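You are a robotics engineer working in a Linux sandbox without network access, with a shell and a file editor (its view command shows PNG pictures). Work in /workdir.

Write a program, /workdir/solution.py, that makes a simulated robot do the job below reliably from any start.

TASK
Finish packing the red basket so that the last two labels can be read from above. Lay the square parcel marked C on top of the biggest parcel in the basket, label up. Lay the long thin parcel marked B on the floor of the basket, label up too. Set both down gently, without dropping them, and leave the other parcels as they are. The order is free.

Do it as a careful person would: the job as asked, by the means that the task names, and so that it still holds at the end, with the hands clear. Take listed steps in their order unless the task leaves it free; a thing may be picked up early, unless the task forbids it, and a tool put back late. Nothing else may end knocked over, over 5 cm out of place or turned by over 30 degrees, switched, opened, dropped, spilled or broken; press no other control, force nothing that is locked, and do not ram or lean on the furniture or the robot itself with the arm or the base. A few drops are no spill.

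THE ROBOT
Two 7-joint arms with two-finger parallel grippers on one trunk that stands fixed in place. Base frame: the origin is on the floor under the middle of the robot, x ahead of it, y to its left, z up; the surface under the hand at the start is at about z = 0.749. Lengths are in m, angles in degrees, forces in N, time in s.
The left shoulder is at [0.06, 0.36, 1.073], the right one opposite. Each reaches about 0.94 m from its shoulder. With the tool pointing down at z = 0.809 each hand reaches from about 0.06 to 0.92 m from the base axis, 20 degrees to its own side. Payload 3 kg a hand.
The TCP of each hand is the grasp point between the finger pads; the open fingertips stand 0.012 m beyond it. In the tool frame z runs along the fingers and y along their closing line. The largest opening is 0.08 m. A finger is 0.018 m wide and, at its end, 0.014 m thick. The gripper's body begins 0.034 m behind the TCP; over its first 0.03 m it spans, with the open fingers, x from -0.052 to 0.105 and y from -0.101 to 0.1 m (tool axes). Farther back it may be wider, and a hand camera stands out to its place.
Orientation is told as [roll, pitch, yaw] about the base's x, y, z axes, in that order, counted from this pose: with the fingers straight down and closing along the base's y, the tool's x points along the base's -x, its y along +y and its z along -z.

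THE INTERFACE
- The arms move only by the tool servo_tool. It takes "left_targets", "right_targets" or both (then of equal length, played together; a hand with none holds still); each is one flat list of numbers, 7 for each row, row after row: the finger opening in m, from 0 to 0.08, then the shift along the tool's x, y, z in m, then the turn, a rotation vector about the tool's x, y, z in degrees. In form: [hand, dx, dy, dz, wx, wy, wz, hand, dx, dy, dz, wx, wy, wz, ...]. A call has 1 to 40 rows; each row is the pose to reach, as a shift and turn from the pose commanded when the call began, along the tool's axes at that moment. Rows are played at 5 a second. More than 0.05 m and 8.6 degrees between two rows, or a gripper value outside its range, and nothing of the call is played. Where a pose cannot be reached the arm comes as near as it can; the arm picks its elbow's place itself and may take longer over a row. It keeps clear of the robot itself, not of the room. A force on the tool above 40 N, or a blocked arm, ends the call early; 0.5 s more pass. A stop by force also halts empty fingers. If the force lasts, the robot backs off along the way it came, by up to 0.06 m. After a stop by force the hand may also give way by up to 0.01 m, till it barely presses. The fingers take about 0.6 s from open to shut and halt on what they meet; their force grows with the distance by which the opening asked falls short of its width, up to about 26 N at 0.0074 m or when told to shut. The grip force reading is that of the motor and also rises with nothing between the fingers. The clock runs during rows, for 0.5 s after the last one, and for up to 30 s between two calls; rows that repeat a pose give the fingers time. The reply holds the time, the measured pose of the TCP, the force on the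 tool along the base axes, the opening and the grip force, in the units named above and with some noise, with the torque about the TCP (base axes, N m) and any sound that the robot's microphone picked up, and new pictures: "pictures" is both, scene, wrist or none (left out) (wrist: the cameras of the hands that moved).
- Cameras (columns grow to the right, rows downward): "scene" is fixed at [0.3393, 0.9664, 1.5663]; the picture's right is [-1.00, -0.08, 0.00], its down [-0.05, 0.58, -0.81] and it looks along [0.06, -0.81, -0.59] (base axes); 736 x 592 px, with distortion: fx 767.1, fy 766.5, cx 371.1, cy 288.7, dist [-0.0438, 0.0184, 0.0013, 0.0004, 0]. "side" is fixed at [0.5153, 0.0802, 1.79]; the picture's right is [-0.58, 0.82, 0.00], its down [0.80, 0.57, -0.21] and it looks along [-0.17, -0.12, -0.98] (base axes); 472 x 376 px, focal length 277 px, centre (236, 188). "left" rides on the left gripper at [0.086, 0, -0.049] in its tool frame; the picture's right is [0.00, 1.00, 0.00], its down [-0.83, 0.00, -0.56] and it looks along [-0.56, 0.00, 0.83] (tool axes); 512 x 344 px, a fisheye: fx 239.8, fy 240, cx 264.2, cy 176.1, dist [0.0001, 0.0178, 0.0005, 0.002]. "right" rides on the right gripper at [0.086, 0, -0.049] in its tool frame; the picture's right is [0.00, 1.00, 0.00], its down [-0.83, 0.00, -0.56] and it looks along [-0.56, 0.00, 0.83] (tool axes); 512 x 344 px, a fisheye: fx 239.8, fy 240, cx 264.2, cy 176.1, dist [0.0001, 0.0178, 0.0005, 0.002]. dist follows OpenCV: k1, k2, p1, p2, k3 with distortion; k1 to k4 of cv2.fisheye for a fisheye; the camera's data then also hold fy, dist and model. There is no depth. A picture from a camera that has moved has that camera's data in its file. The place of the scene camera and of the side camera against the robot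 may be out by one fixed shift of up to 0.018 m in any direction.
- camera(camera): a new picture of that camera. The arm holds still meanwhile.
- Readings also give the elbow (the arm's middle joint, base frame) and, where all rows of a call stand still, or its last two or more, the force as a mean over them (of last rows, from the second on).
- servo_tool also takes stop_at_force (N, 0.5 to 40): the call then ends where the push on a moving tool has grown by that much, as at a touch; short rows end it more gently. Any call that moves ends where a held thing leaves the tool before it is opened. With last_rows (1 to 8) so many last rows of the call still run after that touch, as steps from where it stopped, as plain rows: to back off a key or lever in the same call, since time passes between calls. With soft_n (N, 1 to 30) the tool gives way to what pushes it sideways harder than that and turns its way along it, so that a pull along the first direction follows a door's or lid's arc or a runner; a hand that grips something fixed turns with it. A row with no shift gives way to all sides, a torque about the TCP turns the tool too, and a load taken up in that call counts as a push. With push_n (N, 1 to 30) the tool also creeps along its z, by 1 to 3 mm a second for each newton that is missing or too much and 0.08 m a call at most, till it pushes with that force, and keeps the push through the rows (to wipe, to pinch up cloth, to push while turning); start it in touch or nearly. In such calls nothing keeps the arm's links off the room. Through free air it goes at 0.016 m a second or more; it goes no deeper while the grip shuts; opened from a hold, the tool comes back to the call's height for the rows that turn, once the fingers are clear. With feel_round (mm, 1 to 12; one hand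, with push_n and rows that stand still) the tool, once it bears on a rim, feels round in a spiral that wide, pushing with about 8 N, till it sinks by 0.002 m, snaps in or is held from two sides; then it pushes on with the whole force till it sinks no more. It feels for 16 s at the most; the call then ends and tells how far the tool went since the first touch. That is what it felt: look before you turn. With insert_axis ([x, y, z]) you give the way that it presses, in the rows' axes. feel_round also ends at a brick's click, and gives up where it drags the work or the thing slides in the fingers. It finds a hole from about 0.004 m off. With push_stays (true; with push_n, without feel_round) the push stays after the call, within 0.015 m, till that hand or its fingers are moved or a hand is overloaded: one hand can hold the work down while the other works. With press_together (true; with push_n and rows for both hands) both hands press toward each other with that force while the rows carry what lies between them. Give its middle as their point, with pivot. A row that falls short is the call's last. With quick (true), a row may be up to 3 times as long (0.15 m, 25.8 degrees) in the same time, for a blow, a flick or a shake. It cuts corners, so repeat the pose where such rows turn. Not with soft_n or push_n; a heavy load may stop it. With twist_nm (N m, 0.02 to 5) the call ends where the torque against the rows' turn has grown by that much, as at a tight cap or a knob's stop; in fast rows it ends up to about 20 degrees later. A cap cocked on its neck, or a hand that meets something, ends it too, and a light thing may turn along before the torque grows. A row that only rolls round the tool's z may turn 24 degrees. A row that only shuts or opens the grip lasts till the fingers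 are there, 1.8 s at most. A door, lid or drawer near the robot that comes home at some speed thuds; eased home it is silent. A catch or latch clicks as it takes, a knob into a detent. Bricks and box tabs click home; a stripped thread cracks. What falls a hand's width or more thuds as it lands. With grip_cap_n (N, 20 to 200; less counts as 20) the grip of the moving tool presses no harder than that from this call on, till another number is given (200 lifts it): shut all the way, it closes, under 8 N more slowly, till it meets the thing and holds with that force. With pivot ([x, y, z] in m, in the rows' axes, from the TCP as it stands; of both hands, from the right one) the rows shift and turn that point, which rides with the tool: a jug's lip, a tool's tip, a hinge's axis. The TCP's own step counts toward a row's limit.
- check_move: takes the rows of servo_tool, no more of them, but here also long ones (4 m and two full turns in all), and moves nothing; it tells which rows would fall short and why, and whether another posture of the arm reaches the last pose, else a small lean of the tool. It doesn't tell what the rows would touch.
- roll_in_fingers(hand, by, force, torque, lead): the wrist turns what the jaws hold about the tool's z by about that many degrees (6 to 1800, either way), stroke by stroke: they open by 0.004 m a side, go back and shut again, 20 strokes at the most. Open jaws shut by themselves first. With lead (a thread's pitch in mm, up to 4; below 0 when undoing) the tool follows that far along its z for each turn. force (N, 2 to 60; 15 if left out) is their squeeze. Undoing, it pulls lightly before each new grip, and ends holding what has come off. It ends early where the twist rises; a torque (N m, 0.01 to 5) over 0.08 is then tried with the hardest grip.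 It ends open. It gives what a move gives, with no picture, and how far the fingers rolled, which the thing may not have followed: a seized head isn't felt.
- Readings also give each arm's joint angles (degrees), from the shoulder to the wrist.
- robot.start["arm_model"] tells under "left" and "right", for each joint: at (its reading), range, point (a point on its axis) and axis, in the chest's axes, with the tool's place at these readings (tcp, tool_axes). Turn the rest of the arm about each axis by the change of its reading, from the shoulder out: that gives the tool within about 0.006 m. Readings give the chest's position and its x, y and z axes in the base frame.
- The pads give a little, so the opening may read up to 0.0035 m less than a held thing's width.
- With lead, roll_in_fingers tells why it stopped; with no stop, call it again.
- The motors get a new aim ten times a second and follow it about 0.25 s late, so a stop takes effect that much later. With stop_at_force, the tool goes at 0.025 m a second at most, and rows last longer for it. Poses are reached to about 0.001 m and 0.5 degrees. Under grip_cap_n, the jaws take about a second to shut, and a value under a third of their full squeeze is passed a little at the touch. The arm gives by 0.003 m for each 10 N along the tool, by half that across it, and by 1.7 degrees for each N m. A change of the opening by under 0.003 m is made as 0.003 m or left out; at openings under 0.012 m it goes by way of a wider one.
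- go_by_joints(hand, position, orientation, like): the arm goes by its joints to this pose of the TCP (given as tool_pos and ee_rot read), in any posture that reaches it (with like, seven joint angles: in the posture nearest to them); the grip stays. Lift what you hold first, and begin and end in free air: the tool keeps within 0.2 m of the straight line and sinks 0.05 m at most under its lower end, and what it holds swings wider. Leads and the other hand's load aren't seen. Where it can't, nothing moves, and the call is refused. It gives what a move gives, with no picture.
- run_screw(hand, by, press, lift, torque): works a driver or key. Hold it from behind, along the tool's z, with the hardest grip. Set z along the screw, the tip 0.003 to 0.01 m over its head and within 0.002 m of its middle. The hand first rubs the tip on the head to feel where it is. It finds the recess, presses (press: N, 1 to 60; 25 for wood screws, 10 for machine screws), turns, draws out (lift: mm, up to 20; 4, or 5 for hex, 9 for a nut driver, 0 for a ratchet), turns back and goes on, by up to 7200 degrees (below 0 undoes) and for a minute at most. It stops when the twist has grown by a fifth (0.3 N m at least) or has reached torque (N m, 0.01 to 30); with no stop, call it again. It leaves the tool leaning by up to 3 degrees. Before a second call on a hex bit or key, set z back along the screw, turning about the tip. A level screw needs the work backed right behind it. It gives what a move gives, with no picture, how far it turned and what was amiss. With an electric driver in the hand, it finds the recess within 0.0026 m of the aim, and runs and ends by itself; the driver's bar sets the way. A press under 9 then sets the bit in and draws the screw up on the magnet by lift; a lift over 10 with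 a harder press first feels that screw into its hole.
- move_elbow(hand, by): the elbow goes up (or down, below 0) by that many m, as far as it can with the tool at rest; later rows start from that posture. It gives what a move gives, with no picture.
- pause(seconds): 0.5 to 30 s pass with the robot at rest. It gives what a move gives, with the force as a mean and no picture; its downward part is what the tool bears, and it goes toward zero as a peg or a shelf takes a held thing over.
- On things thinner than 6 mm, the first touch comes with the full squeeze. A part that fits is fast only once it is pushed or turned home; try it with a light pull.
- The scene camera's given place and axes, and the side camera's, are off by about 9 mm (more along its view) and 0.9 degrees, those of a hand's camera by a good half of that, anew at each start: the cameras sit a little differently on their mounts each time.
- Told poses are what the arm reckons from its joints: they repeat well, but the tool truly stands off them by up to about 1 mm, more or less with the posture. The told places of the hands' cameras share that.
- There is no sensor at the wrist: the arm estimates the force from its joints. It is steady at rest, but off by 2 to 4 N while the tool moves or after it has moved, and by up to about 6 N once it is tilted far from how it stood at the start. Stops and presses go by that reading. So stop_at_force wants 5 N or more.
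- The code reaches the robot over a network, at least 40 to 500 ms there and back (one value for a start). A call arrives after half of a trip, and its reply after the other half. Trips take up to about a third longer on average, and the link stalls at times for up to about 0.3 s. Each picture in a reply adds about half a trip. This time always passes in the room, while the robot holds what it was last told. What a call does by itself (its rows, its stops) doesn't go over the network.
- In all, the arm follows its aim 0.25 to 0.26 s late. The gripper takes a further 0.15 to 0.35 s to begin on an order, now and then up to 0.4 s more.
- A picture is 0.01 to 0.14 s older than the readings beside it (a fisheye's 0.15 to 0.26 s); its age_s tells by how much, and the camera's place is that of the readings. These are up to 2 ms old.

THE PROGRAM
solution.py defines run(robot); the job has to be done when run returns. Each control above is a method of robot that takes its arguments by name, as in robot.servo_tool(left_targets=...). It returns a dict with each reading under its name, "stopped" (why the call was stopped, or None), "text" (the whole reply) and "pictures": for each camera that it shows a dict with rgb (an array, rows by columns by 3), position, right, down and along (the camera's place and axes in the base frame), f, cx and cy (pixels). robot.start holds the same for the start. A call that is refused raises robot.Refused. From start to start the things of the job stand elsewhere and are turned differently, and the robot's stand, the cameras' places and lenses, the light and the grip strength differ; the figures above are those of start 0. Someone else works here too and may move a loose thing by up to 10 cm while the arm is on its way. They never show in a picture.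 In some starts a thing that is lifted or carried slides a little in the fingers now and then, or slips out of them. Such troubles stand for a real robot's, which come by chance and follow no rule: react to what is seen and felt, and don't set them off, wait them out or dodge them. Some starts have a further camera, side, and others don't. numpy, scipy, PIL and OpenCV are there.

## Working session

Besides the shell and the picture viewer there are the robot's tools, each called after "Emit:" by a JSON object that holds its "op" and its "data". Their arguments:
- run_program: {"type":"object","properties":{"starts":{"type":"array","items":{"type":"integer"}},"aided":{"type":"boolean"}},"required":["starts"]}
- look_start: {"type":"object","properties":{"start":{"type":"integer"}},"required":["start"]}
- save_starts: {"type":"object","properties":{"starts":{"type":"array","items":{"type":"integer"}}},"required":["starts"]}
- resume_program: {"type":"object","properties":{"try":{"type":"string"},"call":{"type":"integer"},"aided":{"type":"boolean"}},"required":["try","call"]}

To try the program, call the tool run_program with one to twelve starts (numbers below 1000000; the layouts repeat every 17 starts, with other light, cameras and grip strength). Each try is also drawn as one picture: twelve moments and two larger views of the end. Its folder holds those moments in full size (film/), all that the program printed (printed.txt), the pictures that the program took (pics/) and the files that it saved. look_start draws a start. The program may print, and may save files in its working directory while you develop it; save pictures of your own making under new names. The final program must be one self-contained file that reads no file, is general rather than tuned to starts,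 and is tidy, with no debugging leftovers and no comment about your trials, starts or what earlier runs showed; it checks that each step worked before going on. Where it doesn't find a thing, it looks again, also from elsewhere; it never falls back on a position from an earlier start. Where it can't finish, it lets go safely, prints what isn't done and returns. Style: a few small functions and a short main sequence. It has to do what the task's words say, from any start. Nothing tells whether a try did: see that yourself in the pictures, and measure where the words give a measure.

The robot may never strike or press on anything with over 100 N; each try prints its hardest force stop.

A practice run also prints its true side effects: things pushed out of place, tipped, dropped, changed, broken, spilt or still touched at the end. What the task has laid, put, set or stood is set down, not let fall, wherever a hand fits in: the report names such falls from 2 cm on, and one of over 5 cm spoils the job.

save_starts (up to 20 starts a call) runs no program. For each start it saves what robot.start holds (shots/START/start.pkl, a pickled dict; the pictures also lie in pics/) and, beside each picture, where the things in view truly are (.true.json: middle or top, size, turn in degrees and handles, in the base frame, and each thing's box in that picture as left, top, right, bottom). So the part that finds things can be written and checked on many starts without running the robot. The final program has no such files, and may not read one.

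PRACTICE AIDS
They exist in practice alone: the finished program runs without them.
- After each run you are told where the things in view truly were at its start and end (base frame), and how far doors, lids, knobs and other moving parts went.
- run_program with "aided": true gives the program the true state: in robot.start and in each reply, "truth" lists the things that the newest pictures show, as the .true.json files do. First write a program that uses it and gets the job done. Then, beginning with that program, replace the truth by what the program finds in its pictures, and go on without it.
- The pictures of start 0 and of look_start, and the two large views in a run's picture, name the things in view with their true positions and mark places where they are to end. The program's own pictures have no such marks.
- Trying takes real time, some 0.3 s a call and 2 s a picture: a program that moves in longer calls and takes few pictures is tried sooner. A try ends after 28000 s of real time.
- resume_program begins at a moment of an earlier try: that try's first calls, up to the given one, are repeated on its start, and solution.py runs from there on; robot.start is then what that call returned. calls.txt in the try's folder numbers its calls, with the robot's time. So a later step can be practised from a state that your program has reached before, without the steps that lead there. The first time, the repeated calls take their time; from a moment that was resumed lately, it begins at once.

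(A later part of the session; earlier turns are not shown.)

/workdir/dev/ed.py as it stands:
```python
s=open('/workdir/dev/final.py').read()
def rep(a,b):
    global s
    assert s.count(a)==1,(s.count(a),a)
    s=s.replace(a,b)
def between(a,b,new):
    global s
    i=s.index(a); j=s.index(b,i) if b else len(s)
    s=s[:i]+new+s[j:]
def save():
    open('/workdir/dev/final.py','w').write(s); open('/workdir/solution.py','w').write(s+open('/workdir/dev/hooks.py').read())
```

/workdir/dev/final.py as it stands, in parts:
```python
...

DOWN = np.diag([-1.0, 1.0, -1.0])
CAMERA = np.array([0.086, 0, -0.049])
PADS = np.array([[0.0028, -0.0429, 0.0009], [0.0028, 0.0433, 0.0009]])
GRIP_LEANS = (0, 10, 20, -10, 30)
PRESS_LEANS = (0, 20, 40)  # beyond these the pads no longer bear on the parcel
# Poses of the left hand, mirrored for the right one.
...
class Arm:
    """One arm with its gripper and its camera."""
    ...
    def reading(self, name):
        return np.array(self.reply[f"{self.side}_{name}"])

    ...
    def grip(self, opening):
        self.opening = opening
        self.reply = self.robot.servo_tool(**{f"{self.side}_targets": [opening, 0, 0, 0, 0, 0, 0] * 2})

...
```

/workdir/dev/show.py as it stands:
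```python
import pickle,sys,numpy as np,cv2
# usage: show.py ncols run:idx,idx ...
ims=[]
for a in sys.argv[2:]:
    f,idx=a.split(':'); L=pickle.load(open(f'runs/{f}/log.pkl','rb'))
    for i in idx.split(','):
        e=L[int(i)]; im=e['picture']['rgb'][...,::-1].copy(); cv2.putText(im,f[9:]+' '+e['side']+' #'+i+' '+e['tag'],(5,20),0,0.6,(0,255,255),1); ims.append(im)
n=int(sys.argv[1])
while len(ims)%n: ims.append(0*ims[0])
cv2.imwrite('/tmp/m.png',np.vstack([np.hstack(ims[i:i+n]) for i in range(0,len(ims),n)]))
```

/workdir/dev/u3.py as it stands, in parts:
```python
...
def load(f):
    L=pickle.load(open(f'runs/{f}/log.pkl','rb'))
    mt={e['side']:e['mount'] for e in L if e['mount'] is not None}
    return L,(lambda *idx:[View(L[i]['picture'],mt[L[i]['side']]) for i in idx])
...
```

Emit:
{"op": "run_program", "data": {"starts": [234,251,268,285,215,275,288,305,227,272,273,274]}}

```text
start 234: the program ran to its end; ended at 324 s after 123 calls; force stops 0; side effects: none; picture: runs/017_start234/film.png
truly, at the start (base frame, m): square parcel middle [0.339, 0.099, 0.772], turned -174.0 degrees; big parcel middle [0.723, 0.093, 0.792], turned -97.0 degrees; thin stick parcel middle [0.524, -0.194, 0.768], turned -16.0 degrees; red basket top [0.657, 0.047, 0.76], turned -96.0 degrees; red basket middle [0.657, 0.047, 0.816], turned -96.0 degrees; tiny parcel middle [0.667, -0.081, 0.767], turned -7.0 degrees; short roll parcel middle [0.757, -0.069, 0.771], turned -97.0 degrees
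truly, at the end (base frame, m): square parcel middle [0.723, 0.093, 0.84], turned 174.0 degrees; big parcel middle [0.723, 0.093, 0.792], turned -97.0 degrees; thin stick parcel middle [0.633, -0.014, 0.772], turned 164.0 degrees; red basket top [0.657, 0.047, 0.76], turned -96.0 degrees

start 251: the program ran to its end; ended at 345 s after 123 calls; force stops 0; side effects: none; picture: runs/017_start251/film.png
truly, at the start (base frame, m): square parcel middle [0.339, 0.099, 0.77], turned -174.0 degrees; big parcel middle [0.723, 0.093, 0.79], turned -97.0 degrees; thin stick parcel middle [0.524, -0.193, 0.766], turned -16.0 degrees; red basket top [0.657, 0.047, 0.758], turned -96.0 degrees; red basket middle [0.657, 0.047, 0.814], turned -96.0 degrees; tiny parcel middle [0.667, -0.08, 0.765], turned -7.0 degrees; short roll parcel middle [0.757, -0.069, 0.769], turned -97.0 degrees
truly, at the end (base frame, m): square parcel middle [0.724, 0.094, 0.838], turned 173.0 degrees; big parcel middle [0.723, 0.093, 0.79], turned -97.0 degrees; thin stick parcel middle [0.631, -0.014, 0.77], turned 163.0 degrees; red basket top [0.657, 0.047, 0.758], turned -96.0 degrees
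truly, parts that move: left drawer of the table slides from 0 (shut) to 310 (open) mm: 0 at the start, 0 to 0 on the way, 0 at the end; right drawer of the table slides from 0 (shut) to 310 (open) mm: 0 at the start, 0 to 0 on the way, 0 at the end

start 268: the program ran to its end; ended at 324 s after 123 calls; force stops 0; side effects: none; picture: runs/017_start268/film.png
truly, at the start (base frame, m): square parcel middle [0.339, 0.099, 0.762], turned -174.0 degrees; big parcel middle [0.723, 0.093, 0.782], turned -97.0 degrees; thin stick parcel middle [0.524, -0.194, 0.758], turned -16.0 degrees; red basket top [0.657, 0.047, 0.75], turned -96.0 degrees; red basket middle [0.657, 0.047, 0.806], turned -96.0 degrees; tiny parcel middle [0.667, -0.081, 0.757], turned -7.0 degrees
truly, at the end (base frame, m): square parcel middle [0.722, 0.094, 0.83], turned 173.0 degrees; big parcel middle [0.723, 0.093, 0.782], turned -97.0 degrees; thin stick parcel middle [0.631, -0.013, 0.762], turned 163.0 degrees; red basket top [0.657, 0.047, 0.75], turned -96.0 degrees

start 285: the program ran to its end; ended at 327 s after 123 calls; force stops 0; side effects: none; picture: runs/017_start285/film.png
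truly, at the start (base frame, m): square parcel middle [0.339, 0.099, 0.76], turned -174.0 degrees; big parcel middle [0.723, 0.093, 0.78], turned -97.0 degrees; thin stick parcel middle [0.524, -0.194, 0.756], turned -16.0 degrees; red basket top [0.657, 0.047, 0.748], turned -96.0 degrees; tiny parcel middle [0.667, -0.081, 0.755], turned -7.0 degrees; short roll parcel middle [0.757, -0.069, 0.759], turned -97.0 degrees; red basket middle [0.657, 0.047, 0.804], turned -96.0 degrees
truly, at the end (base frame, m): square parcel middle [0.722, 0.093, 0.828], turned 172.0 degrees; big parcel middle [0.723, 0.093, 0.78], turned -97.0 degrees; thin stick parcel middle [0.631, -0.015, 0.76], turned 163.0 degrees; red basket top [0.657, 0.047, 0.748], turned -96.0 degrees

start 215: the program ran to its end; ended at 338 s after 123 calls; force stops 0; side effects: none; picture: runs/017_start215/film.png
truly, at the start (base frame, m): square parcel middle [0.288, 0.429, 0.768], turned -55.0 degrees; big parcel middle [0.722, 0.283, 0.788], turned -85.0 degrees; thin stick parcel middle [0.343, 0.037, 0.764], turned 118.0 degrees; red basket top [0.667, 0.224, 0.756], turned -85.0 degrees; tiny parcel middle [0.704, 0.102, 0.763], turned 5.0 degrees; red basket middle [0.667, 0.224, 0.812], turned -85.0 degrees; short roll parcel middle [0.789, 0.132, 0.767], turned -85.0 degrees
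truly, at the end (base frame, m): square parcel middle [0.722, 0.285, 0.836], turned 5.0 degrees; big parcel middle [0.722, 0.283, 0.788], turned -85.0 degrees; thin stick parcel middle [0.654, 0.158, 0.768], turned -5.0 degrees; red basket top [0.667, 0.224, 0.756], turned -85.0 degrees

start 275: the program ran to its end; ended at 432 s after 142 calls; force stops 0; side effects: none; picture: runs/017_start275/film.png
truly, at the start (base frame, m): square parcel middle [0.359, 0.468, 0.764], turned -177.0 degrees; big parcel middle [0.711, 0.132, 0.784], turned -92.0 degrees; thin stick parcel middle [0.503, -0.157, 0.76], turned -141.0 degrees; red basket top [0.649, 0.081, 0.752], turned -92.0 degrees; red basket middle [0.649, 0.081, 0.808], turned -92.0 degrees; tiny parcel middle [0.669, -0.046, 0.759], turned -3.0 degrees; short roll parcel middle [0.758, -0.027, 0.763], turned -93.0 degrees
truly, at the end (base frame, m): square parcel middle [0.711, 0.133, 0.832], turned 177.0 degrees; big parcel middle [0.711, 0.132, 0.784], turned -92.0 degrees; thin stick parcel middle [0.628, 0.018, 0.764], turned -12.0 degrees; red basket top [0.649, 0.081, 0.752], turned -92.0 degrees
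Looking again, as parcel B is no longer where it was seen.

start 288: the program ran to its end; ended at 356 s after 123 calls; force stops 0; side effects: none; picture: runs/017_start288/film.png
truly, at the start (base frame, m): square parcel middle [0.407, 0.284, 0.759], turned -112.0 degrees; big parcel middle [0.71, 0.204, 0.779], turned -89.0 degrees; thin stick parcel middle [0.489, -0.352, 0.755], turned 173.0 degrees; red basket top [0.651, 0.149, 0.747], turned -88.0 degrees; red basket middle [0.651, 0.149, 0.803], turned -88.0 degrees; tiny parcel middle [0.68, 0.024, 0.754], turned 1.0 degrees
truly, at the end (base frame, m): square parcel middle [0.711, 0.206, 0.827], turned 2.0 degrees; big parcel middle [0.71, 0.204, 0.779], turned -89.0 degrees; thin stick parcel middle [0.636, 0.084, 0.759], turned -9.0 degrees; red basket top [0.651, 0.149, 0.747], turned -88.0 degrees

start 305: the program ran to its end; ended at 329 s after 118 calls; force stops 0; side effects: none; picture: runs/017_start305/film.png
truly, at the start (base frame, m): square parcel middle [0.407, 0.284, 0.764], turned -112.0 degrees; big parcel middle [0.71, 0.204, 0.784], turned -89.0 degrees; thin stick parcel middle [0.489, -0.352, 0.76], turned 173.0 degrees; red basket top [0.652, 0.149, 0.752], turned -88.0 degrees; red basket middle [0.652, 0.149, 0.808], turned -88.0 degrees
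truly, at the end (base frame, m): square parcel middle [0.709, 0.204, 0.832], turned 2.0 degrees; big parcel middle [0.71, 0.204, 0.784], turned -89.0 degrees; thin stick parcel middle [0.634, 0.084, 0.764], turned -9.0 degrees; red basket top [0.652, 0.149, 0.752], turned -88.0 degrees
Looking again, as parcel C is no longer where it was seen.

start 227: the program ran to its end; ended at 309 s after 99 calls; force stops 0; side effects: none; picture: runs/017_start227/film.png
truly, at the start (base frame, m): square parcel middle [0.416, 0.341, 0.763], turned 50.0 degrees; big parcel middle [0.837, 0.118, 0.783], turned -88.0 degrees; thin stick parcel middle [0.496, -0.398, 0.759], turned -163.0 degrees; red basket top [0.779, 0.062, 0.751], turned -87.0 degrees
truly, at the end (base frame, m): square parcel middle [0.837, 0.12, 0.831], turned 2.0 degrees; big parcel middle [0.837, 0.118, 0.783], turned -88.0 degrees; thin stick parcel middle [0.764, -0.002, 0.763], turned -8.0 degrees; red basket top [0.779, 0.062, 0.751], turned -87.0 degrees
truly, parts that move: left drawer of the table slides from 0 (shut) to 310 (open) mm: 0 at the start, 0 to 0 on the way, 0 at the end

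start 272: the program ran to its end; ended at 265 s after 99 calls; force stops 0; side effects: none; picture: runs/017_start272/film.png
truly, at the start (base frame, m): square parcel middle [0.303, 0.067, 0.766], turned -167.0 degrees; big parcel middle [0.748, 0.141, 0.786], turned -96.0 degrees; thin stick parcel middle [0.517, -0.316, 0.762], turned -100.0 degrees; red basket top [0.683, 0.093, 0.754], turned -95.0 degrees; red basket middle [0.683, 0.093, 0.81], turned -95.0 degrees; tiny parcel middle [0.696, -0.034, 0.761], turned -6.0 degrees
truly, at the end (base frame, m): square parcel middle [0.747, 0.141, 0.834], turned 175.0 degrees; big parcel middle [0.748, 0.141, 0.786], turned -96.0 degrees; thin stick parcel middle [0.659, 0.031, 0.766], turned -15.0 degrees; red basket top [0.683, 0.093, 0.754], turned -95.0 degrees
truly, parts that move: left drawer of the table slides from 0 (shut) to 310 (open) mm: 0 at the start, 0 to 0 on the way, 0 at the end

start 273: the program ran to its end; ended at 272 s after 99 calls; force stops 0; side effects: none; picture: runs/017_start273/film.png
truly, at the start (base frame, m): square parcel middle [0.405, 0.294, 0.766], turned 7.0 degrees; big parcel middle [0.75, 0.156, 0.786], turned -89.0 degrees; thin stick parcel middle [0.622, -0.231, 0.762], turned -22.0 degrees; red basket top [0.691, 0.102, 0.754], turned -89.0 degrees; tiny parcel middle [0.717, -0.023, 0.761], turned 0.0 degrees; short roll parcel middle [0.805, 0.0, 0.765], turned -90.0 degrees; red basket middle [0.691, 0.102, 0.81], turned -89.0 degrees
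truly, at the end (base frame, m): square parcel middle [0.75, 0.158, 0.834], turned 1.0 degrees; big parcel middle [0.75, 0.156, 0.786], turned -89.0 degrees; thin stick parcel middle [0.672, 0.038, 0.766], turned 170.0 degrees; red basket top [0.691, 0.102, 0.754], turned -89.0 degrees

start 274: the program ran to its end; ended at 261 s after 99 calls; force stops 0; side effects: none; picture: runs/017_start274/film.png
truly, at the start (base frame, m): square parcel middle [0.395, 0.279, 0.759], turned -70.0 degrees; big parcel middle [0.718, 0.141, 0.779], turned -93.0 degrees; thin stick parcel middle [0.386, -0.187, 0.755], turned -81.0 degrees; red basket top [0.656, 0.091, 0.747], turned -93.0 degrees; tiny parcel middle [0.674, -0.036, 0.754], turned -3.0 degrees; short roll parcel middle [0.763, -0.018, 0.758], turned -93.0 degrees; red basket middle [0.656, 0.091, 0.803], turned -93.0 degrees
truly, at the end (base frame, m): square parcel middle [0.717, 0.143, 0.827], turned -3.0 degrees; big parcel middle [0.718, 0.141, 0.779], turned -93.0 degrees; thin stick parcel middle [0.635, 0.028, 0.759], turned -13.0 degrees; red basket top [0.656, 0.091, 0.747], turned -93.0 degrees
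```

View /workdir/runs/017_start251/film.png

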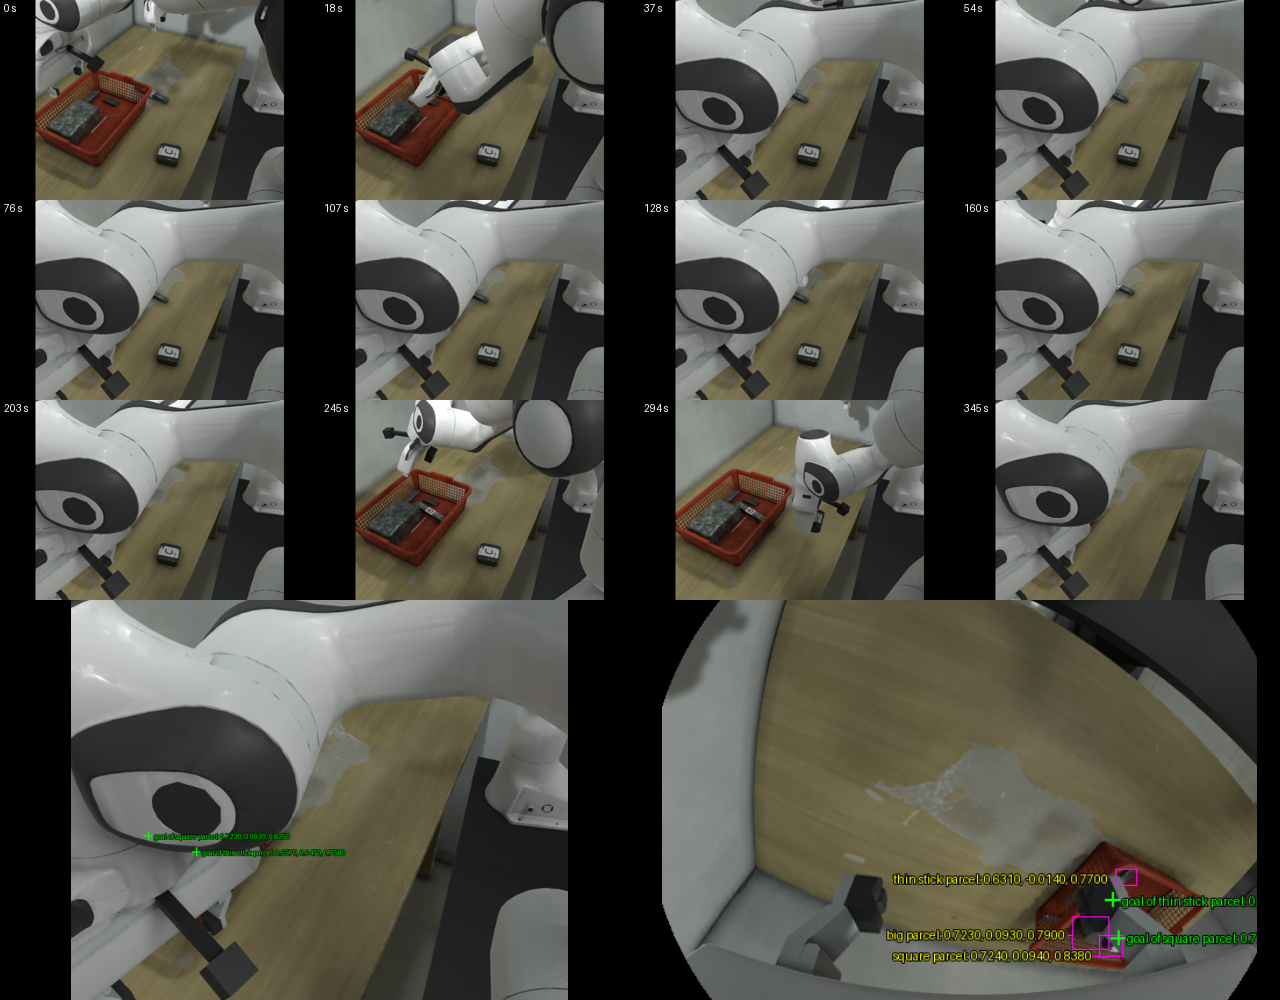

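```bash
cd /workdir; for s in 234 215 275 288 305; do echo == $s; grep -E "plan_slide|close_in|find_spot|parcel [BC] .*\[" runs/017_start$s/notes.txt | cut -c1-200; done
```

```text
== 234
locate 10.3s parcel B 18 0.7567 [0.5235, -0.1941, 0.7567, -15.9044] [0.4241, 0.7564] 0.9483
locate 20.7s parcel C 18 0.7567 [0.3392, 0.0987, 0.7567, 5.4557] [0.6393, 0.8756] 0.9436
plan_slide 8.7s right [0.0311, 0.037, 105.0, 0.0, 0.08] 0.0074 [-0.0104, -0.0591, 0.0, 0.0]
close_in 17.7s right [0.0311, 0.037, 105.0, 0.0, 0.08] [0.5235, -0.1941, 0.7567, -15.9044] [0.523, -0.1942, 0.7567, -16.9394] 0.0074
locate 2.5s parcel B 4 0.7564 [0.5138, -0.2513, 0.7564, -14.5284] [0.2708, 0.6326] 0.8722
locate 1.4s parcel C 4 0.7564 [0.3399, 0.0997, 0.7564, 5.4331] [0.5708, 0.7806] 0.9003
find_spot 1.3s right [0.035, 0.018, 0.0, 0.0, 0.049] [0.6311, -0.0147, 0.7604, 162.8125] 0.0119
close_in 13.7s right [0.035, 0.018, 0.0, 0.0, 0.049] [0.5138, -0.2513, 0.7564, -14.5284] [0.5134, -0.2511, 0.7564, -15.4451] 0.0139
locate 1.0s parcel B 2 0.7601 [0.6331, -0.0151, 0.7601, -16.234] [0.9434, 0.8759] 0.9345
locate 1.5s parcel C 4 0.7561 [0.3397, 0.0989, 0.7561, 6.0543] [0.5705, 0.7888] 0.9109
find_spot 0.9s left [0.0, 0.018, 0.0, 0.0, 0.08] [0.7241, 0.0935, 0.8241, -6.5625] 0.013
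close_in 11.0s left [0.0, 0.018, 0.0, 0.0, 0.08] [0.3397, 0.0989, 0.7561, 6.0543] [0.3399, 0.099, 0.7561, 5.858] 0.0725
locate 0.6s parcel B 2 0.7603 [0.6332, -0.0149, 0.7603, -16.0698] [0.944, 0.8813] 0.9375
locate 0.6s parcel C 2 0.8243 [0.7234, 0.0931, 0.8243, -6.3665] [-0.2538, 0.9358] 0.938
== 215
locate 30.3s parcel B 18 0.7529 [0.3428, 0.0377, 0.7529, -61.378] [0.6907, 0.8027] 0.9485
locate 8.1s parcel C 18 0.7529 [0.288, 0.4294, 0.7529, -55.4446] [0.5779, 0.7799] 0.9448
find_spot 2.5s left [0.035, 0.018, 0.0, 0.0, 0.049] [0.6531, 0.1587, 0.7569, -185.0] 0.0118
close_in 17.1s left [0.035, 0.018, 0.0, 0.0, 0.049] [0.3428, 0.0377, 0.7529, -61.378] [0.3432, 0.0372, 0.7529, -61.9911] 0.0641
locate 1.2s parcel B 2 0.7567 [0.6541, 0.1581, 0.7567, -4.1366] [0.9114, 0.8876] 0.9192
locate 1.8s parcel C 4 0.7527 [0.2878, 0.43, 0.7527, -55.0589] [0.4873, 0.7596] 0.9385
plan_slide 1.4s left [0.0, 0.045, 15.0, 40.0, 0.08] 0.0201 [0.09, 0.0, 0.0, 0.0]
close_in 11.5s left [0.0, 0.045, 15.0, 40.0, 0.08] [0.2878, 0.43, 0.7527, -55.0589] [0.2882, 0.4302, 0.7527, -55.1573] 0.0201
locate 0.7s parcel B 2 0.7571 [0.6541, 0.1581, 0.7571, -4.5044] [0.9139, 0.8853] 0.9358
locate 1.6s parcel C 4 0.7531 [0.3772, 0.4309, 0.7531, -55.6155] [0.5583, 0.6069] 0.9386
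find_spot 0.7s left [0.0, 0.018, 0.0, 0.0, 0.08] [0.7216, 0.2846, 0.8211, 4.6875] 0.013
close_in 11.1s left [0.0, 0.018, 0.0, 0.0, 0.08] [0.3772, 0.4309, 0.7531, -55.6155] [0.3774, 0.4315, 0.7531, -56.0599] 0.015
locate 0.6s parcel B 2 0.7562 [0.654, 0.1577, 0.7562, -4.2661] [0.9098, 0.8865] 0.9245
locate 0.5s parcel C 2 0.8202 [0.721, 0.2847, 0.8202, 5.5898] [-0.3256, 0.9139] 0.9443
== 275
locate 27.2s parcel B 18 0.7477 [0.5026, -0.1568, 0.7477, 39.3548] [0.3897, 0.6659] 0.9319
locate 17.4s parcel C 18 0.7477 [0.3581, 0.4685, 0.7477, 2.8726] [0.5149, 0.8287] 0.9466
plan_slide 3.8s right [-0.0311, 0.037, 0.0, 0.0, 0.08] 0.0153 [-0.03, -0.052, 0.0, 0.0]
locate 2.2s parcel B 4 0.7477 [0.4417, -0.1636, 0.7477, 41.1524] [0.3689, 0.5607] 0.8051
locate 2.7s parcel C 4 0.7477 [0.3581, 0.4679, 0.7477, 3.2616] [0.469, 0.6856] 0.9305
plan_slide 1.9s right [0.0, 0.037, 15.0, 0.0, 0.08] 0.0158 [-0.0069, -0.0394, 0.0, 0.0]
close_in 15.9s right [0.0, 0.037, 15.0, 0.0, 0.08] [0.4417, -0.1636, 0.7477, 41.1524] [0.4428, -0.1616, 0.7477, 38.6482] 0.0158
locate 2.3s parcel B 4 0.7478 [0.4358, -0.2023, 0.7478, 39.9525] [0.3449, 0.6174] 0.7841
locate 1.4s parcel C 4 0.7478 [0.358, 0.4679, 0.7478, 4.0969] [0.469, 0.687] 0.9297
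find_spot 1.4s right [0.035, 0.018, 0.0, 0.0, 0.049] [0.6262, 0.0179, 0.7518, 167.1875] 0.012
close_in 15.1s right [0.035, 0.018, 0.0, 0.0, 0.049] [0.4358, -0.2023, 0.7478, 39.9525] [0.4367, -0.2014, 0.7478, 38.5121] 0.0179
locate 0.8s parcel B 2 0.7518 [0.6269, 0.0182, 0.7518, -11.97] [0.9178, 0.8677] 0.9236
locate 1.6s parcel C 4 0.7478 [0.3579, 0.4678, 0.7478, 3.8832] [0.4603, 0.6806] 0.9281
find_spot 0.8s left [0.0, 0.018, 0.0, 10.0, 0.08] [0.7106, 0.1335, 0.8158, -2.1875] 0.013
close_in 11.8s left [0.0, 0.018, 0.0, 10.0, 0.08] [0.3579, 0.4678, 0.7478, 3.8832] [0.3596, 0.4683, 0.7478, 3.6949] 0.0414
locate 0.7s parcel B 2 0.7514 [0.6274, 0.0182, 0.7514, -11.1794] [0.9189, 0.8658] 0.9036
locate 0.6s parcel C 2 0.8154 [0.7093, 0.134, 0.8154, -1.4027] [-0.2821, 0.9396] 0.935
== 288
locate 28.1s parcel B 18 0.7427 [0.4894, -0.3525, 0.7427, -6.6339] [0.6616, 0.8365] 0.9302
locate 3.0s parcel C 2 0.7467 [0.4114, 0.282, 0.7467, 66.5187] [0.2622, 0.5712] 0.8463
locate 18.7s parcel C 18 0.7427 [0.408, 0.2859, 0.7427, 67.582] [0.5425, 0.8346] 0.9401
find_spot 3.8s right [0.035, 0.018, 0.0, 0.0, 0.049] [0.6342, 0.0846, 0.7467, 170.625] 0.0119
close_in 16.6s right [0.035, 0.018, 0.0, 0.0, 0.049] [0.4894, -0.3525, 0.7427, -6.6339] [0.4899, -0.3518, 0.7427, -7.2577] 0.1541
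locate 2.2s parcel B 2 0.7467 [0.6371, 0.0841, 0.7467, -8.8318] [0.9238, 0.8633] 0.9128
locate 2.6s parcel C 4 0.7427 [0.4072, 0.2865, 0.7427, 67.6391] [0.3757, 0.6621] 0.8993
plan_slide 1.5s left [0.0, 0.045, 90.0, 0.0, 0.08] 0.0274 [-0.0306, -0.0257, 0.0, 0.0]
close_in 12.1s left [0.0, 0.045, 90.0, 0.0, 0.08] [0.4072, 0.2865, 0.7427, -112.3609] [0.4077, 0.2839, 0.7427, -112.9324] 0.0274
locate 0.7s parcel B 2 0.7468 [0.637, 0.0839, 0.7468, -9.1967] [0.9233, 0.8734] 0.9132
locate 1.5s parcel C 4 0.7428 [0.377, 0.2602, 0.7428, 67.6645] [0.5388, 0.7544] 0.7863
find_spot 0.9s left [0.0, 0.018, 0.0, 10.0, 0.08] [0.7113, 0.2052, 0.8108, 1.5625] 0.013
close_in 12.9s left [0.0, 0.018, 0.0, 10.0, 0.08] [0.377, 0.2602, 0.7428, -112.3355] [0.3779, 0.2576, 0.7428, -112.3999] 0.0159
locate 0.7s parcel B 2 0.7466 [0.6371, 0.0839, 0.7466, -9.227] [0.9232, 0.8757] 0.9045
locate 0.5s parcel C 2 0.8106 [0.7104, 0.2051, 0.8106, 1.6229] [-0.2807, 0.9223] 0.9321
== 305
locate 27.9s parcel B 18 0.7487 [0.4887, -0.3537, 0.7487, -7.0283] [0.6522, 0.8608] 0.92
locate 4.0s parcel C 2 0.7527 [0.4116, 0.2811, 0.7527, 66.9398] [0.3396, 0.6209] 0.9009
locate 16.9s parcel C 18 0.7487 [0.4083, 0.2837, 0.7487, 67.7138] [0.5895, 0.8096] 0.948
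find_spot 7.2s right [0.035, 0.018, 0.0, 0.0, 0.049] [0.6339, 0.0832, 0.7527, 170.625] 0.0118
close_in 16.2s right [0.035, 0.018, 0.0, 0.0, 0.049] [0.4887, -0.3537, 0.7487, -7.0283] [0.4887, -0.3528, 0.7487, -7.0435] 0.1534
locate 0.7s parcel B 2 0.7529 [0.6348, 0.0827, 0.7529, -8.9951] [0.9172, 0.8858] 0.9265
locate 1.5s parcel C 2 0.7529 [0.4116, 0.2814, 0.7529, 66.6527] [0.3485, 0.6017] 0.901
locate 4.4s parcel C 4 0.7489 [0.4082, 0.283, 0.7489, 67.4574] [0.4518, 0.7121] 0.9261
plan_slide 3.6s left [0.0, 0.045, 90.0, 0.0, 0.08] 0.0254 [-0.0306, -0.0257, 0.0, 0.0]
locate 0.7s parcel B 2 0.753 [0.6347, 0.0824, 0.753, -9.114] [0.9143, 0.8807] 0.9224
locate 1.5s parcel C 4 0.749 [0.3708, 0.1902, 0.749, 68.6251] [0.6125, 0.8148] 0.9024
find_spot 0.8s left [0.0, 0.018, 0.0, 0.0, 0.08] [0.7105, 0.2041, 0.817, 1.5625] 0.013
close_in 13.1s left [0.0, 0.018, 0.0, 0.0, 0.08] [0.3708, 0.1902, 0.749, -111.3749] [0.3698, 0.1895, 0.749, -111.1734] 0.0169
locate 0.7s parcel B 2 0.7525 [0.6342, 0.0829, 0.7525, -9.0784] [0.9127, 0.8851] 0.9239
locate 0.5s parcel C 2 0.8165 [0.7085, 0.2035, 0.8165, 2.6037] [-0.2747, 0.9258] 0.939
```

```bash
cd /workdir; python dev/show.py 3 $(for s in 234 251 268 285 215 275 288 305 227 272 273 274; do echo 017_start$s:-1; done)
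cat > dev/exp_drop.py <<'E'

_rise = Arm.rise; _dropped = {}
def _r(self, height):
    w = float(self.reading("grip_width")); key = w > 0.05
    if self.opening == 0 and w > 0.02 and key not in _dropped:
        _dropped[key] = True
        h = [0.03, 0.06, 0.12][int(self.robot.start["left_tool_pos"][0] * 1e4) % 3]
        _rise(self, self.pose[2] + h); print("injected drop from", h, "width", w)
        self.grip(min(w + 0.008, 0.08)); self.grip(0)
    _rise(self, height)
Arm.rise = _r
E
cat dev/final.py dev/hooks.py dev/exp_drop.py > solution.py; python -c "import ast;ast.parse(open('/workdir/solution.py').read())"
```

```text
(no output)
```

View /tmp/m.png

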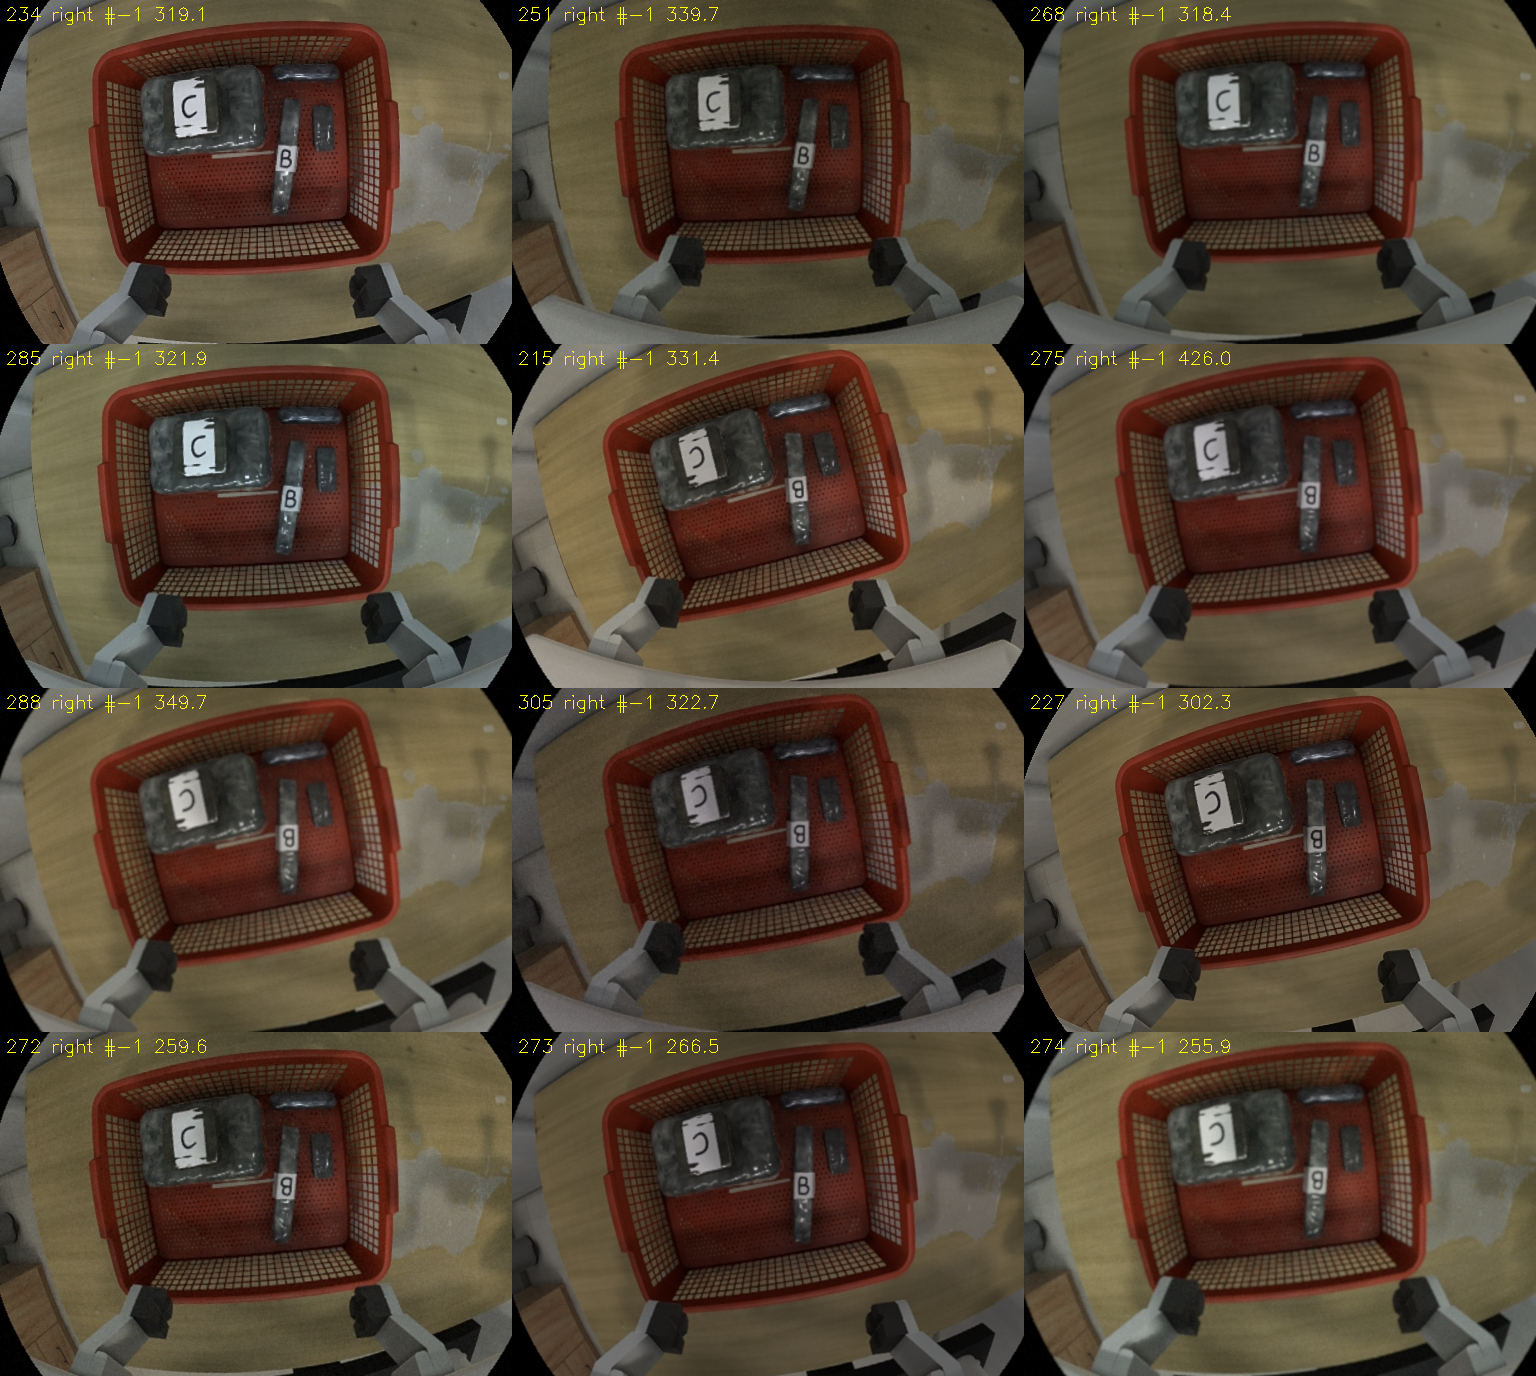

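Emit:
{"op": "run_program", "data": {"starts": [272,273,274,227,241,244], "aided": true}}

```text
start 272: the program ran to its end; ended at 404 s after 151 calls; force stops 0; side effects: none; picture: runs/018_start272/film.png
truly, at the start (base frame, m): square parcel middle [0.303, 0.067, 0.766], turned -167.0 degrees; big parcel middle [0.748, 0.141, 0.786], turned -96.0 degrees; thin stick parcel middle [0.517, -0.316, 0.762], turned -100.0 degrees; red basket top [0.683, 0.093, 0.754], turned -95.0 degrees; red basket middle [0.683, 0.093, 0.81], turned -95.0 degrees; tiny parcel middle [0.696, -0.034, 0.761], turned -6.0 degrees
truly, at the end (base frame, m): square parcel middle [0.746, 0.142, 0.834], turned 174.0 degrees; big parcel middle [0.748, 0.141, 0.786], turned -96.0 degrees; thin stick parcel middle [0.658, 0.03, 0.766], turned -16.0 degrees; red basket top [0.683, 0.093, 0.754], turned -95.0 degrees
truly, parts that move: left drawer of the table slides from 0 (shut) to 310 (open) mm: 0 at the start, 0 to 0 on the way, 0 at the end
injected drop from 0.06 width 0.0289
Looking again, as parcel B slipped out of the fingers.
injected drop from 0.06 width 0.0733
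Looking again, as parcel C slipped out of the fingers.

start 273: the program ran to its end; ended at 475 s after 170 calls; force stops 0; side effects: none; picture: runs/018_start273/film.png
truly, at the start (base frame, m): square parcel middle [0.405, 0.294, 0.766], turned 7.0 degrees; big parcel middle [0.75, 0.156, 0.786], turned -89.0 degrees; thin stick parcel middle [0.622, -0.231, 0.762], turned -22.0 degrees; red basket top [0.691, 0.102, 0.754], turned -89.0 degrees; tiny parcel middle [0.717, -0.023, 0.761], turned 0.0 degrees; short roll parcel middle [0.805, 0.0, 0.765], turned -90.0 degrees; red basket middle [0.691, 0.102, 0.81], turned -89.0 degrees
truly, at the end (base frame, m): square parcel middle [0.749, 0.158, 0.834], turned 1.0 degrees; big parcel middle [0.75, 0.156, 0.786], turned -89.0 degrees; thin stick parcel middle [0.68, 0.036, 0.766], turned 170.0 degrees; red basket top [0.691, 0.102, 0.754], turned -89.0 degrees
Looking again, as parcel B is no longer where it was seen.
injected drop from 0.06 width 0.0288
Looking again, as parcel B slipped out of the fingers.
injected drop from 0.06 width 0.0734
Looking again, as parcel C slipped out of the fingers.

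start 274: the program ran to its end; ended at 561 s after 237 calls; force stops 0; side effects: none; picture: runs/018_start274/film.png
truly, at the start (base frame, m): square parcel middle [0.395, 0.279, 0.759], turned -70.0 degrees; big parcel middle [0.718, 0.141, 0.779], turned -93.0 degrees; thin stick parcel middle [0.386, -0.187, 0.755], turned -81.0 degrees; red basket top [0.656, 0.091, 0.747], turned -93.0 degrees; tiny parcel middle [0.674, -0.036, 0.754], turned -3.0 degrees; short roll parcel middle [0.763, -0.018, 0.758], turned -93.0 degrees; red basket middle [0.656, 0.091, 0.803], turned -93.0 degrees
truly, at the end (base frame, m): square parcel middle [0.718, 0.144, 0.827], turned -2.0 degrees; big parcel middle [0.718, 0.141, 0.779], turned -93.0 degrees; thin stick parcel middle [0.365, -0.192, 0.757], turned -74.0 degrees; red basket top [0.656, 0.091, 0.747], turned -93.0 degrees
injected drop from 0.03 width 0.0288
Looking again, as parcel B slipped out of the fingers.
injected drop from 0.03 width 0.0734
Looking again, as parcel C slipped out of the fingers.
Not done: parcel B was not seen lying label up in its place.

start 227: the program ran to its end; ended at 533 s after 170 calls; force stops 0; side effects: none; picture: runs/018_start227/film.png
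truly, at the start (base frame, m): square parcel middle [0.416, 0.341, 0.763], turned 50.0 degrees; big parcel middle [0.837, 0.118, 0.783], turned -88.0 degrees; thin stick parcel middle [0.496, -0.398, 0.759], turned -163.0 degrees; red basket top [0.779, 0.062, 0.751], turned -87.0 degrees
truly, at the end (base frame, m): square parcel middle [0.834, 0.12, 0.831], turned -178.0 degrees; big parcel middle [0.837, 0.118, 0.783], turned -88.0 degrees; thin stick parcel middle [0.77, -0.003, 0.763], turned -8.0 degrees; red basket top [0.779, 0.062, 0.751], turned -87.0 degrees
truly, parts that move: left drawer of the table slides from 0 (shut) to 310 (open) mm: 0 at the start, 0 to 0 on the way, 0 at the end
Looking again, as parcel B is no longer where it was seen.
injected drop from 0.06 width 0.029
Looking again, as parcel B slipped out of the fingers.
injected drop from 0.06 width 0.0732
Looking again, as parcel C slipped out of the fingers.

start 241: the program ran to its end; ended at 482 s after 176 calls; force stops 0; side effects: none; picture: runs/018_start241/film.png
truly, at the start (base frame, m): square parcel middle [0.359, 0.469, 0.761], turned -177.0 degrees; big parcel middle [0.711, 0.132, 0.781], turned -92.0 degrees; thin stick parcel middle [0.503, -0.157, 0.757], turned -141.0 degrees; red basket top [0.649, 0.081, 0.749], turned -92.0 degrees; tiny parcel middle [0.669, -0.045, 0.756], turned -3.0 degrees; red basket middle [0.649, 0.081, 0.805], turned -92.0 degrees; short roll parcel middle [0.758, -0.027, 0.76], turned -93.0 degrees
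truly, at the end (base frame, m): square parcel middle [0.712, 0.134, 0.829], turned 178.0 degrees; big parcel middle [0.711, 0.132, 0.781], turned -92.0 degrees; thin stick parcel middle [0.628, 0.019, 0.761], turned 168.0 degrees; red basket top [0.649, 0.081, 0.749], turned -92.0 degrees
injected drop from 0.06 width 0.0288
Looking again, as parcel B slipped out of the fingers.
injected drop from 0.06 width 0.0736
Looking again, as parcel C slipped out of the fingers.

start 244: the program ran to its end; ended at 446 s after 172 calls; force stops 0; side effects: none; picture: runs/018_start244/film.png
truly, at the start (base frame, m): square parcel middle [0.316, 0.335, 0.757], turned 49.0 degrees; big parcel middle [0.737, 0.111, 0.777], turned -88.0 degrees; thin stick parcel middle [0.396, -0.405, 0.753], turned -163.0 degrees; red basket top [0.679, 0.055, 0.745], turned -87.0 degrees; red basket middle [0.679, 0.055, 0.801], turned -87.0 degrees; tiny parcel middle [0.709, -0.069, 0.752], turned 2.0 degrees
truly, at the end (base frame, m): square parcel middle [0.737, 0.113, 0.825], turned -177.0 degrees; big parcel middle [0.737, 0.111, 0.777], turned -88.0 degrees; thin stick parcel middle [0.669, -0.011, 0.757], turned -9.0 degrees; red basket top [0.679, 0.055, 0.745], turned -87.0 degrees
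Looking again, as parcel B is no longer where it was seen.
injected drop from 0.06 width 0.029
Looking again, as parcel B slipped out of the fingers.
injected drop from 0.06 width 0.0733
Looking again, as parcel C slipped out of the fingers.
```

```bash
cd /workdir; python - <<'E'
import pickle
L=pickle.load(open('/workdir/runs/018_start274/log.pkl','rb'))
print(len(L)); print([(i,e['side'][0],e['pose'][[0,1,3]].round(2).tolist()) for i,e in enumerate(L) if 30<=i<42])
E
python dev/show.py 2 018_start274:32,33,37,39; cp dev/final.py solution.py
```

```text
92
[(30, 'l', [0.54, 0.24, -0.1]), (31, 'l', [0.38, 0.44, -20.2]), (32, 'r', [0.42, -0.38, 19.7]), (33, 'r', [0.4, -0.1, 30.1]), (34, 'r', [0.48, -0.2, 29.7]), (35, 'r', [0.56, -0.12, 170.4]), (36, 'r', [0.52, -0.2, 180.2]), (37, 'r', [0.56, -0.3, 89.8]), (38, 'r', [0.54, -0.24, 0.2]), (39, 'r', [0.38, -0.44, 19.8]), (40, 'l', [0.61, 0.11, -169.9]), (41, 'r', [0.61, 0.07, 170.2])]
```

View /tmp/m.png

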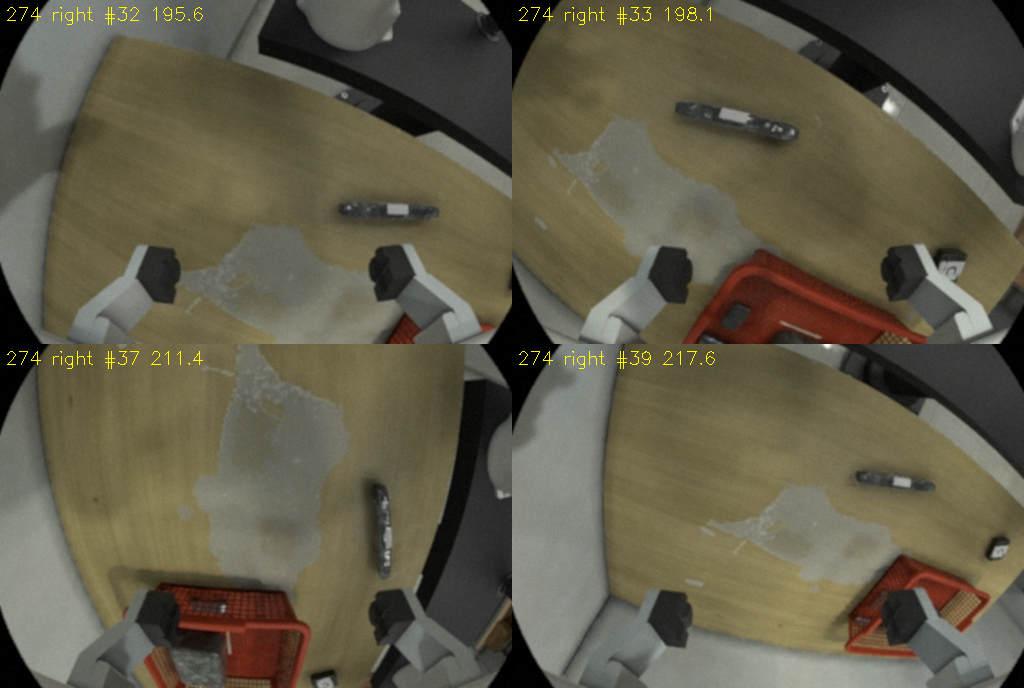

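```bash
cd /workdir/dev && python - <<'E'
from ed import *
rep('PRESS_LEANS = (0, 20, 40)  # beyond these the pads no longer bear on the parcel','PRESS_LEANS = (0, 20, 40)')
rep('DOWN = np.diag([-1.0, 1.0, -1.0])','DOWN = np.diag([-1.0, 1.0, -1.0])  # the axes of a tool that points straight down')
rep('CAMERA = np.array([0.086, 0, -0.049])','CAMERA = np.array([0.086, 0, -0.049])  # in the tool frame')
rep('[0.0028, 0.0433, 0.0009]])','[0.0028, 0.0433, 0.0009]])  # of the open fingers, in the tool frame')
save()
E
cd /workdir; cp dev/final.py solution.py; awk 'length>120' solution.py; python -m pyflakes solution.py 2>&1 | head; python -c "import solution; print('ok')"; grep -nE "open\(|pickle|truth" solution.py; md5sum solution.py
```

```text
python3.13: No module named pyflakes
ok
3f0a2d0d29286a2df4c6413422eefa51  solution.py
```

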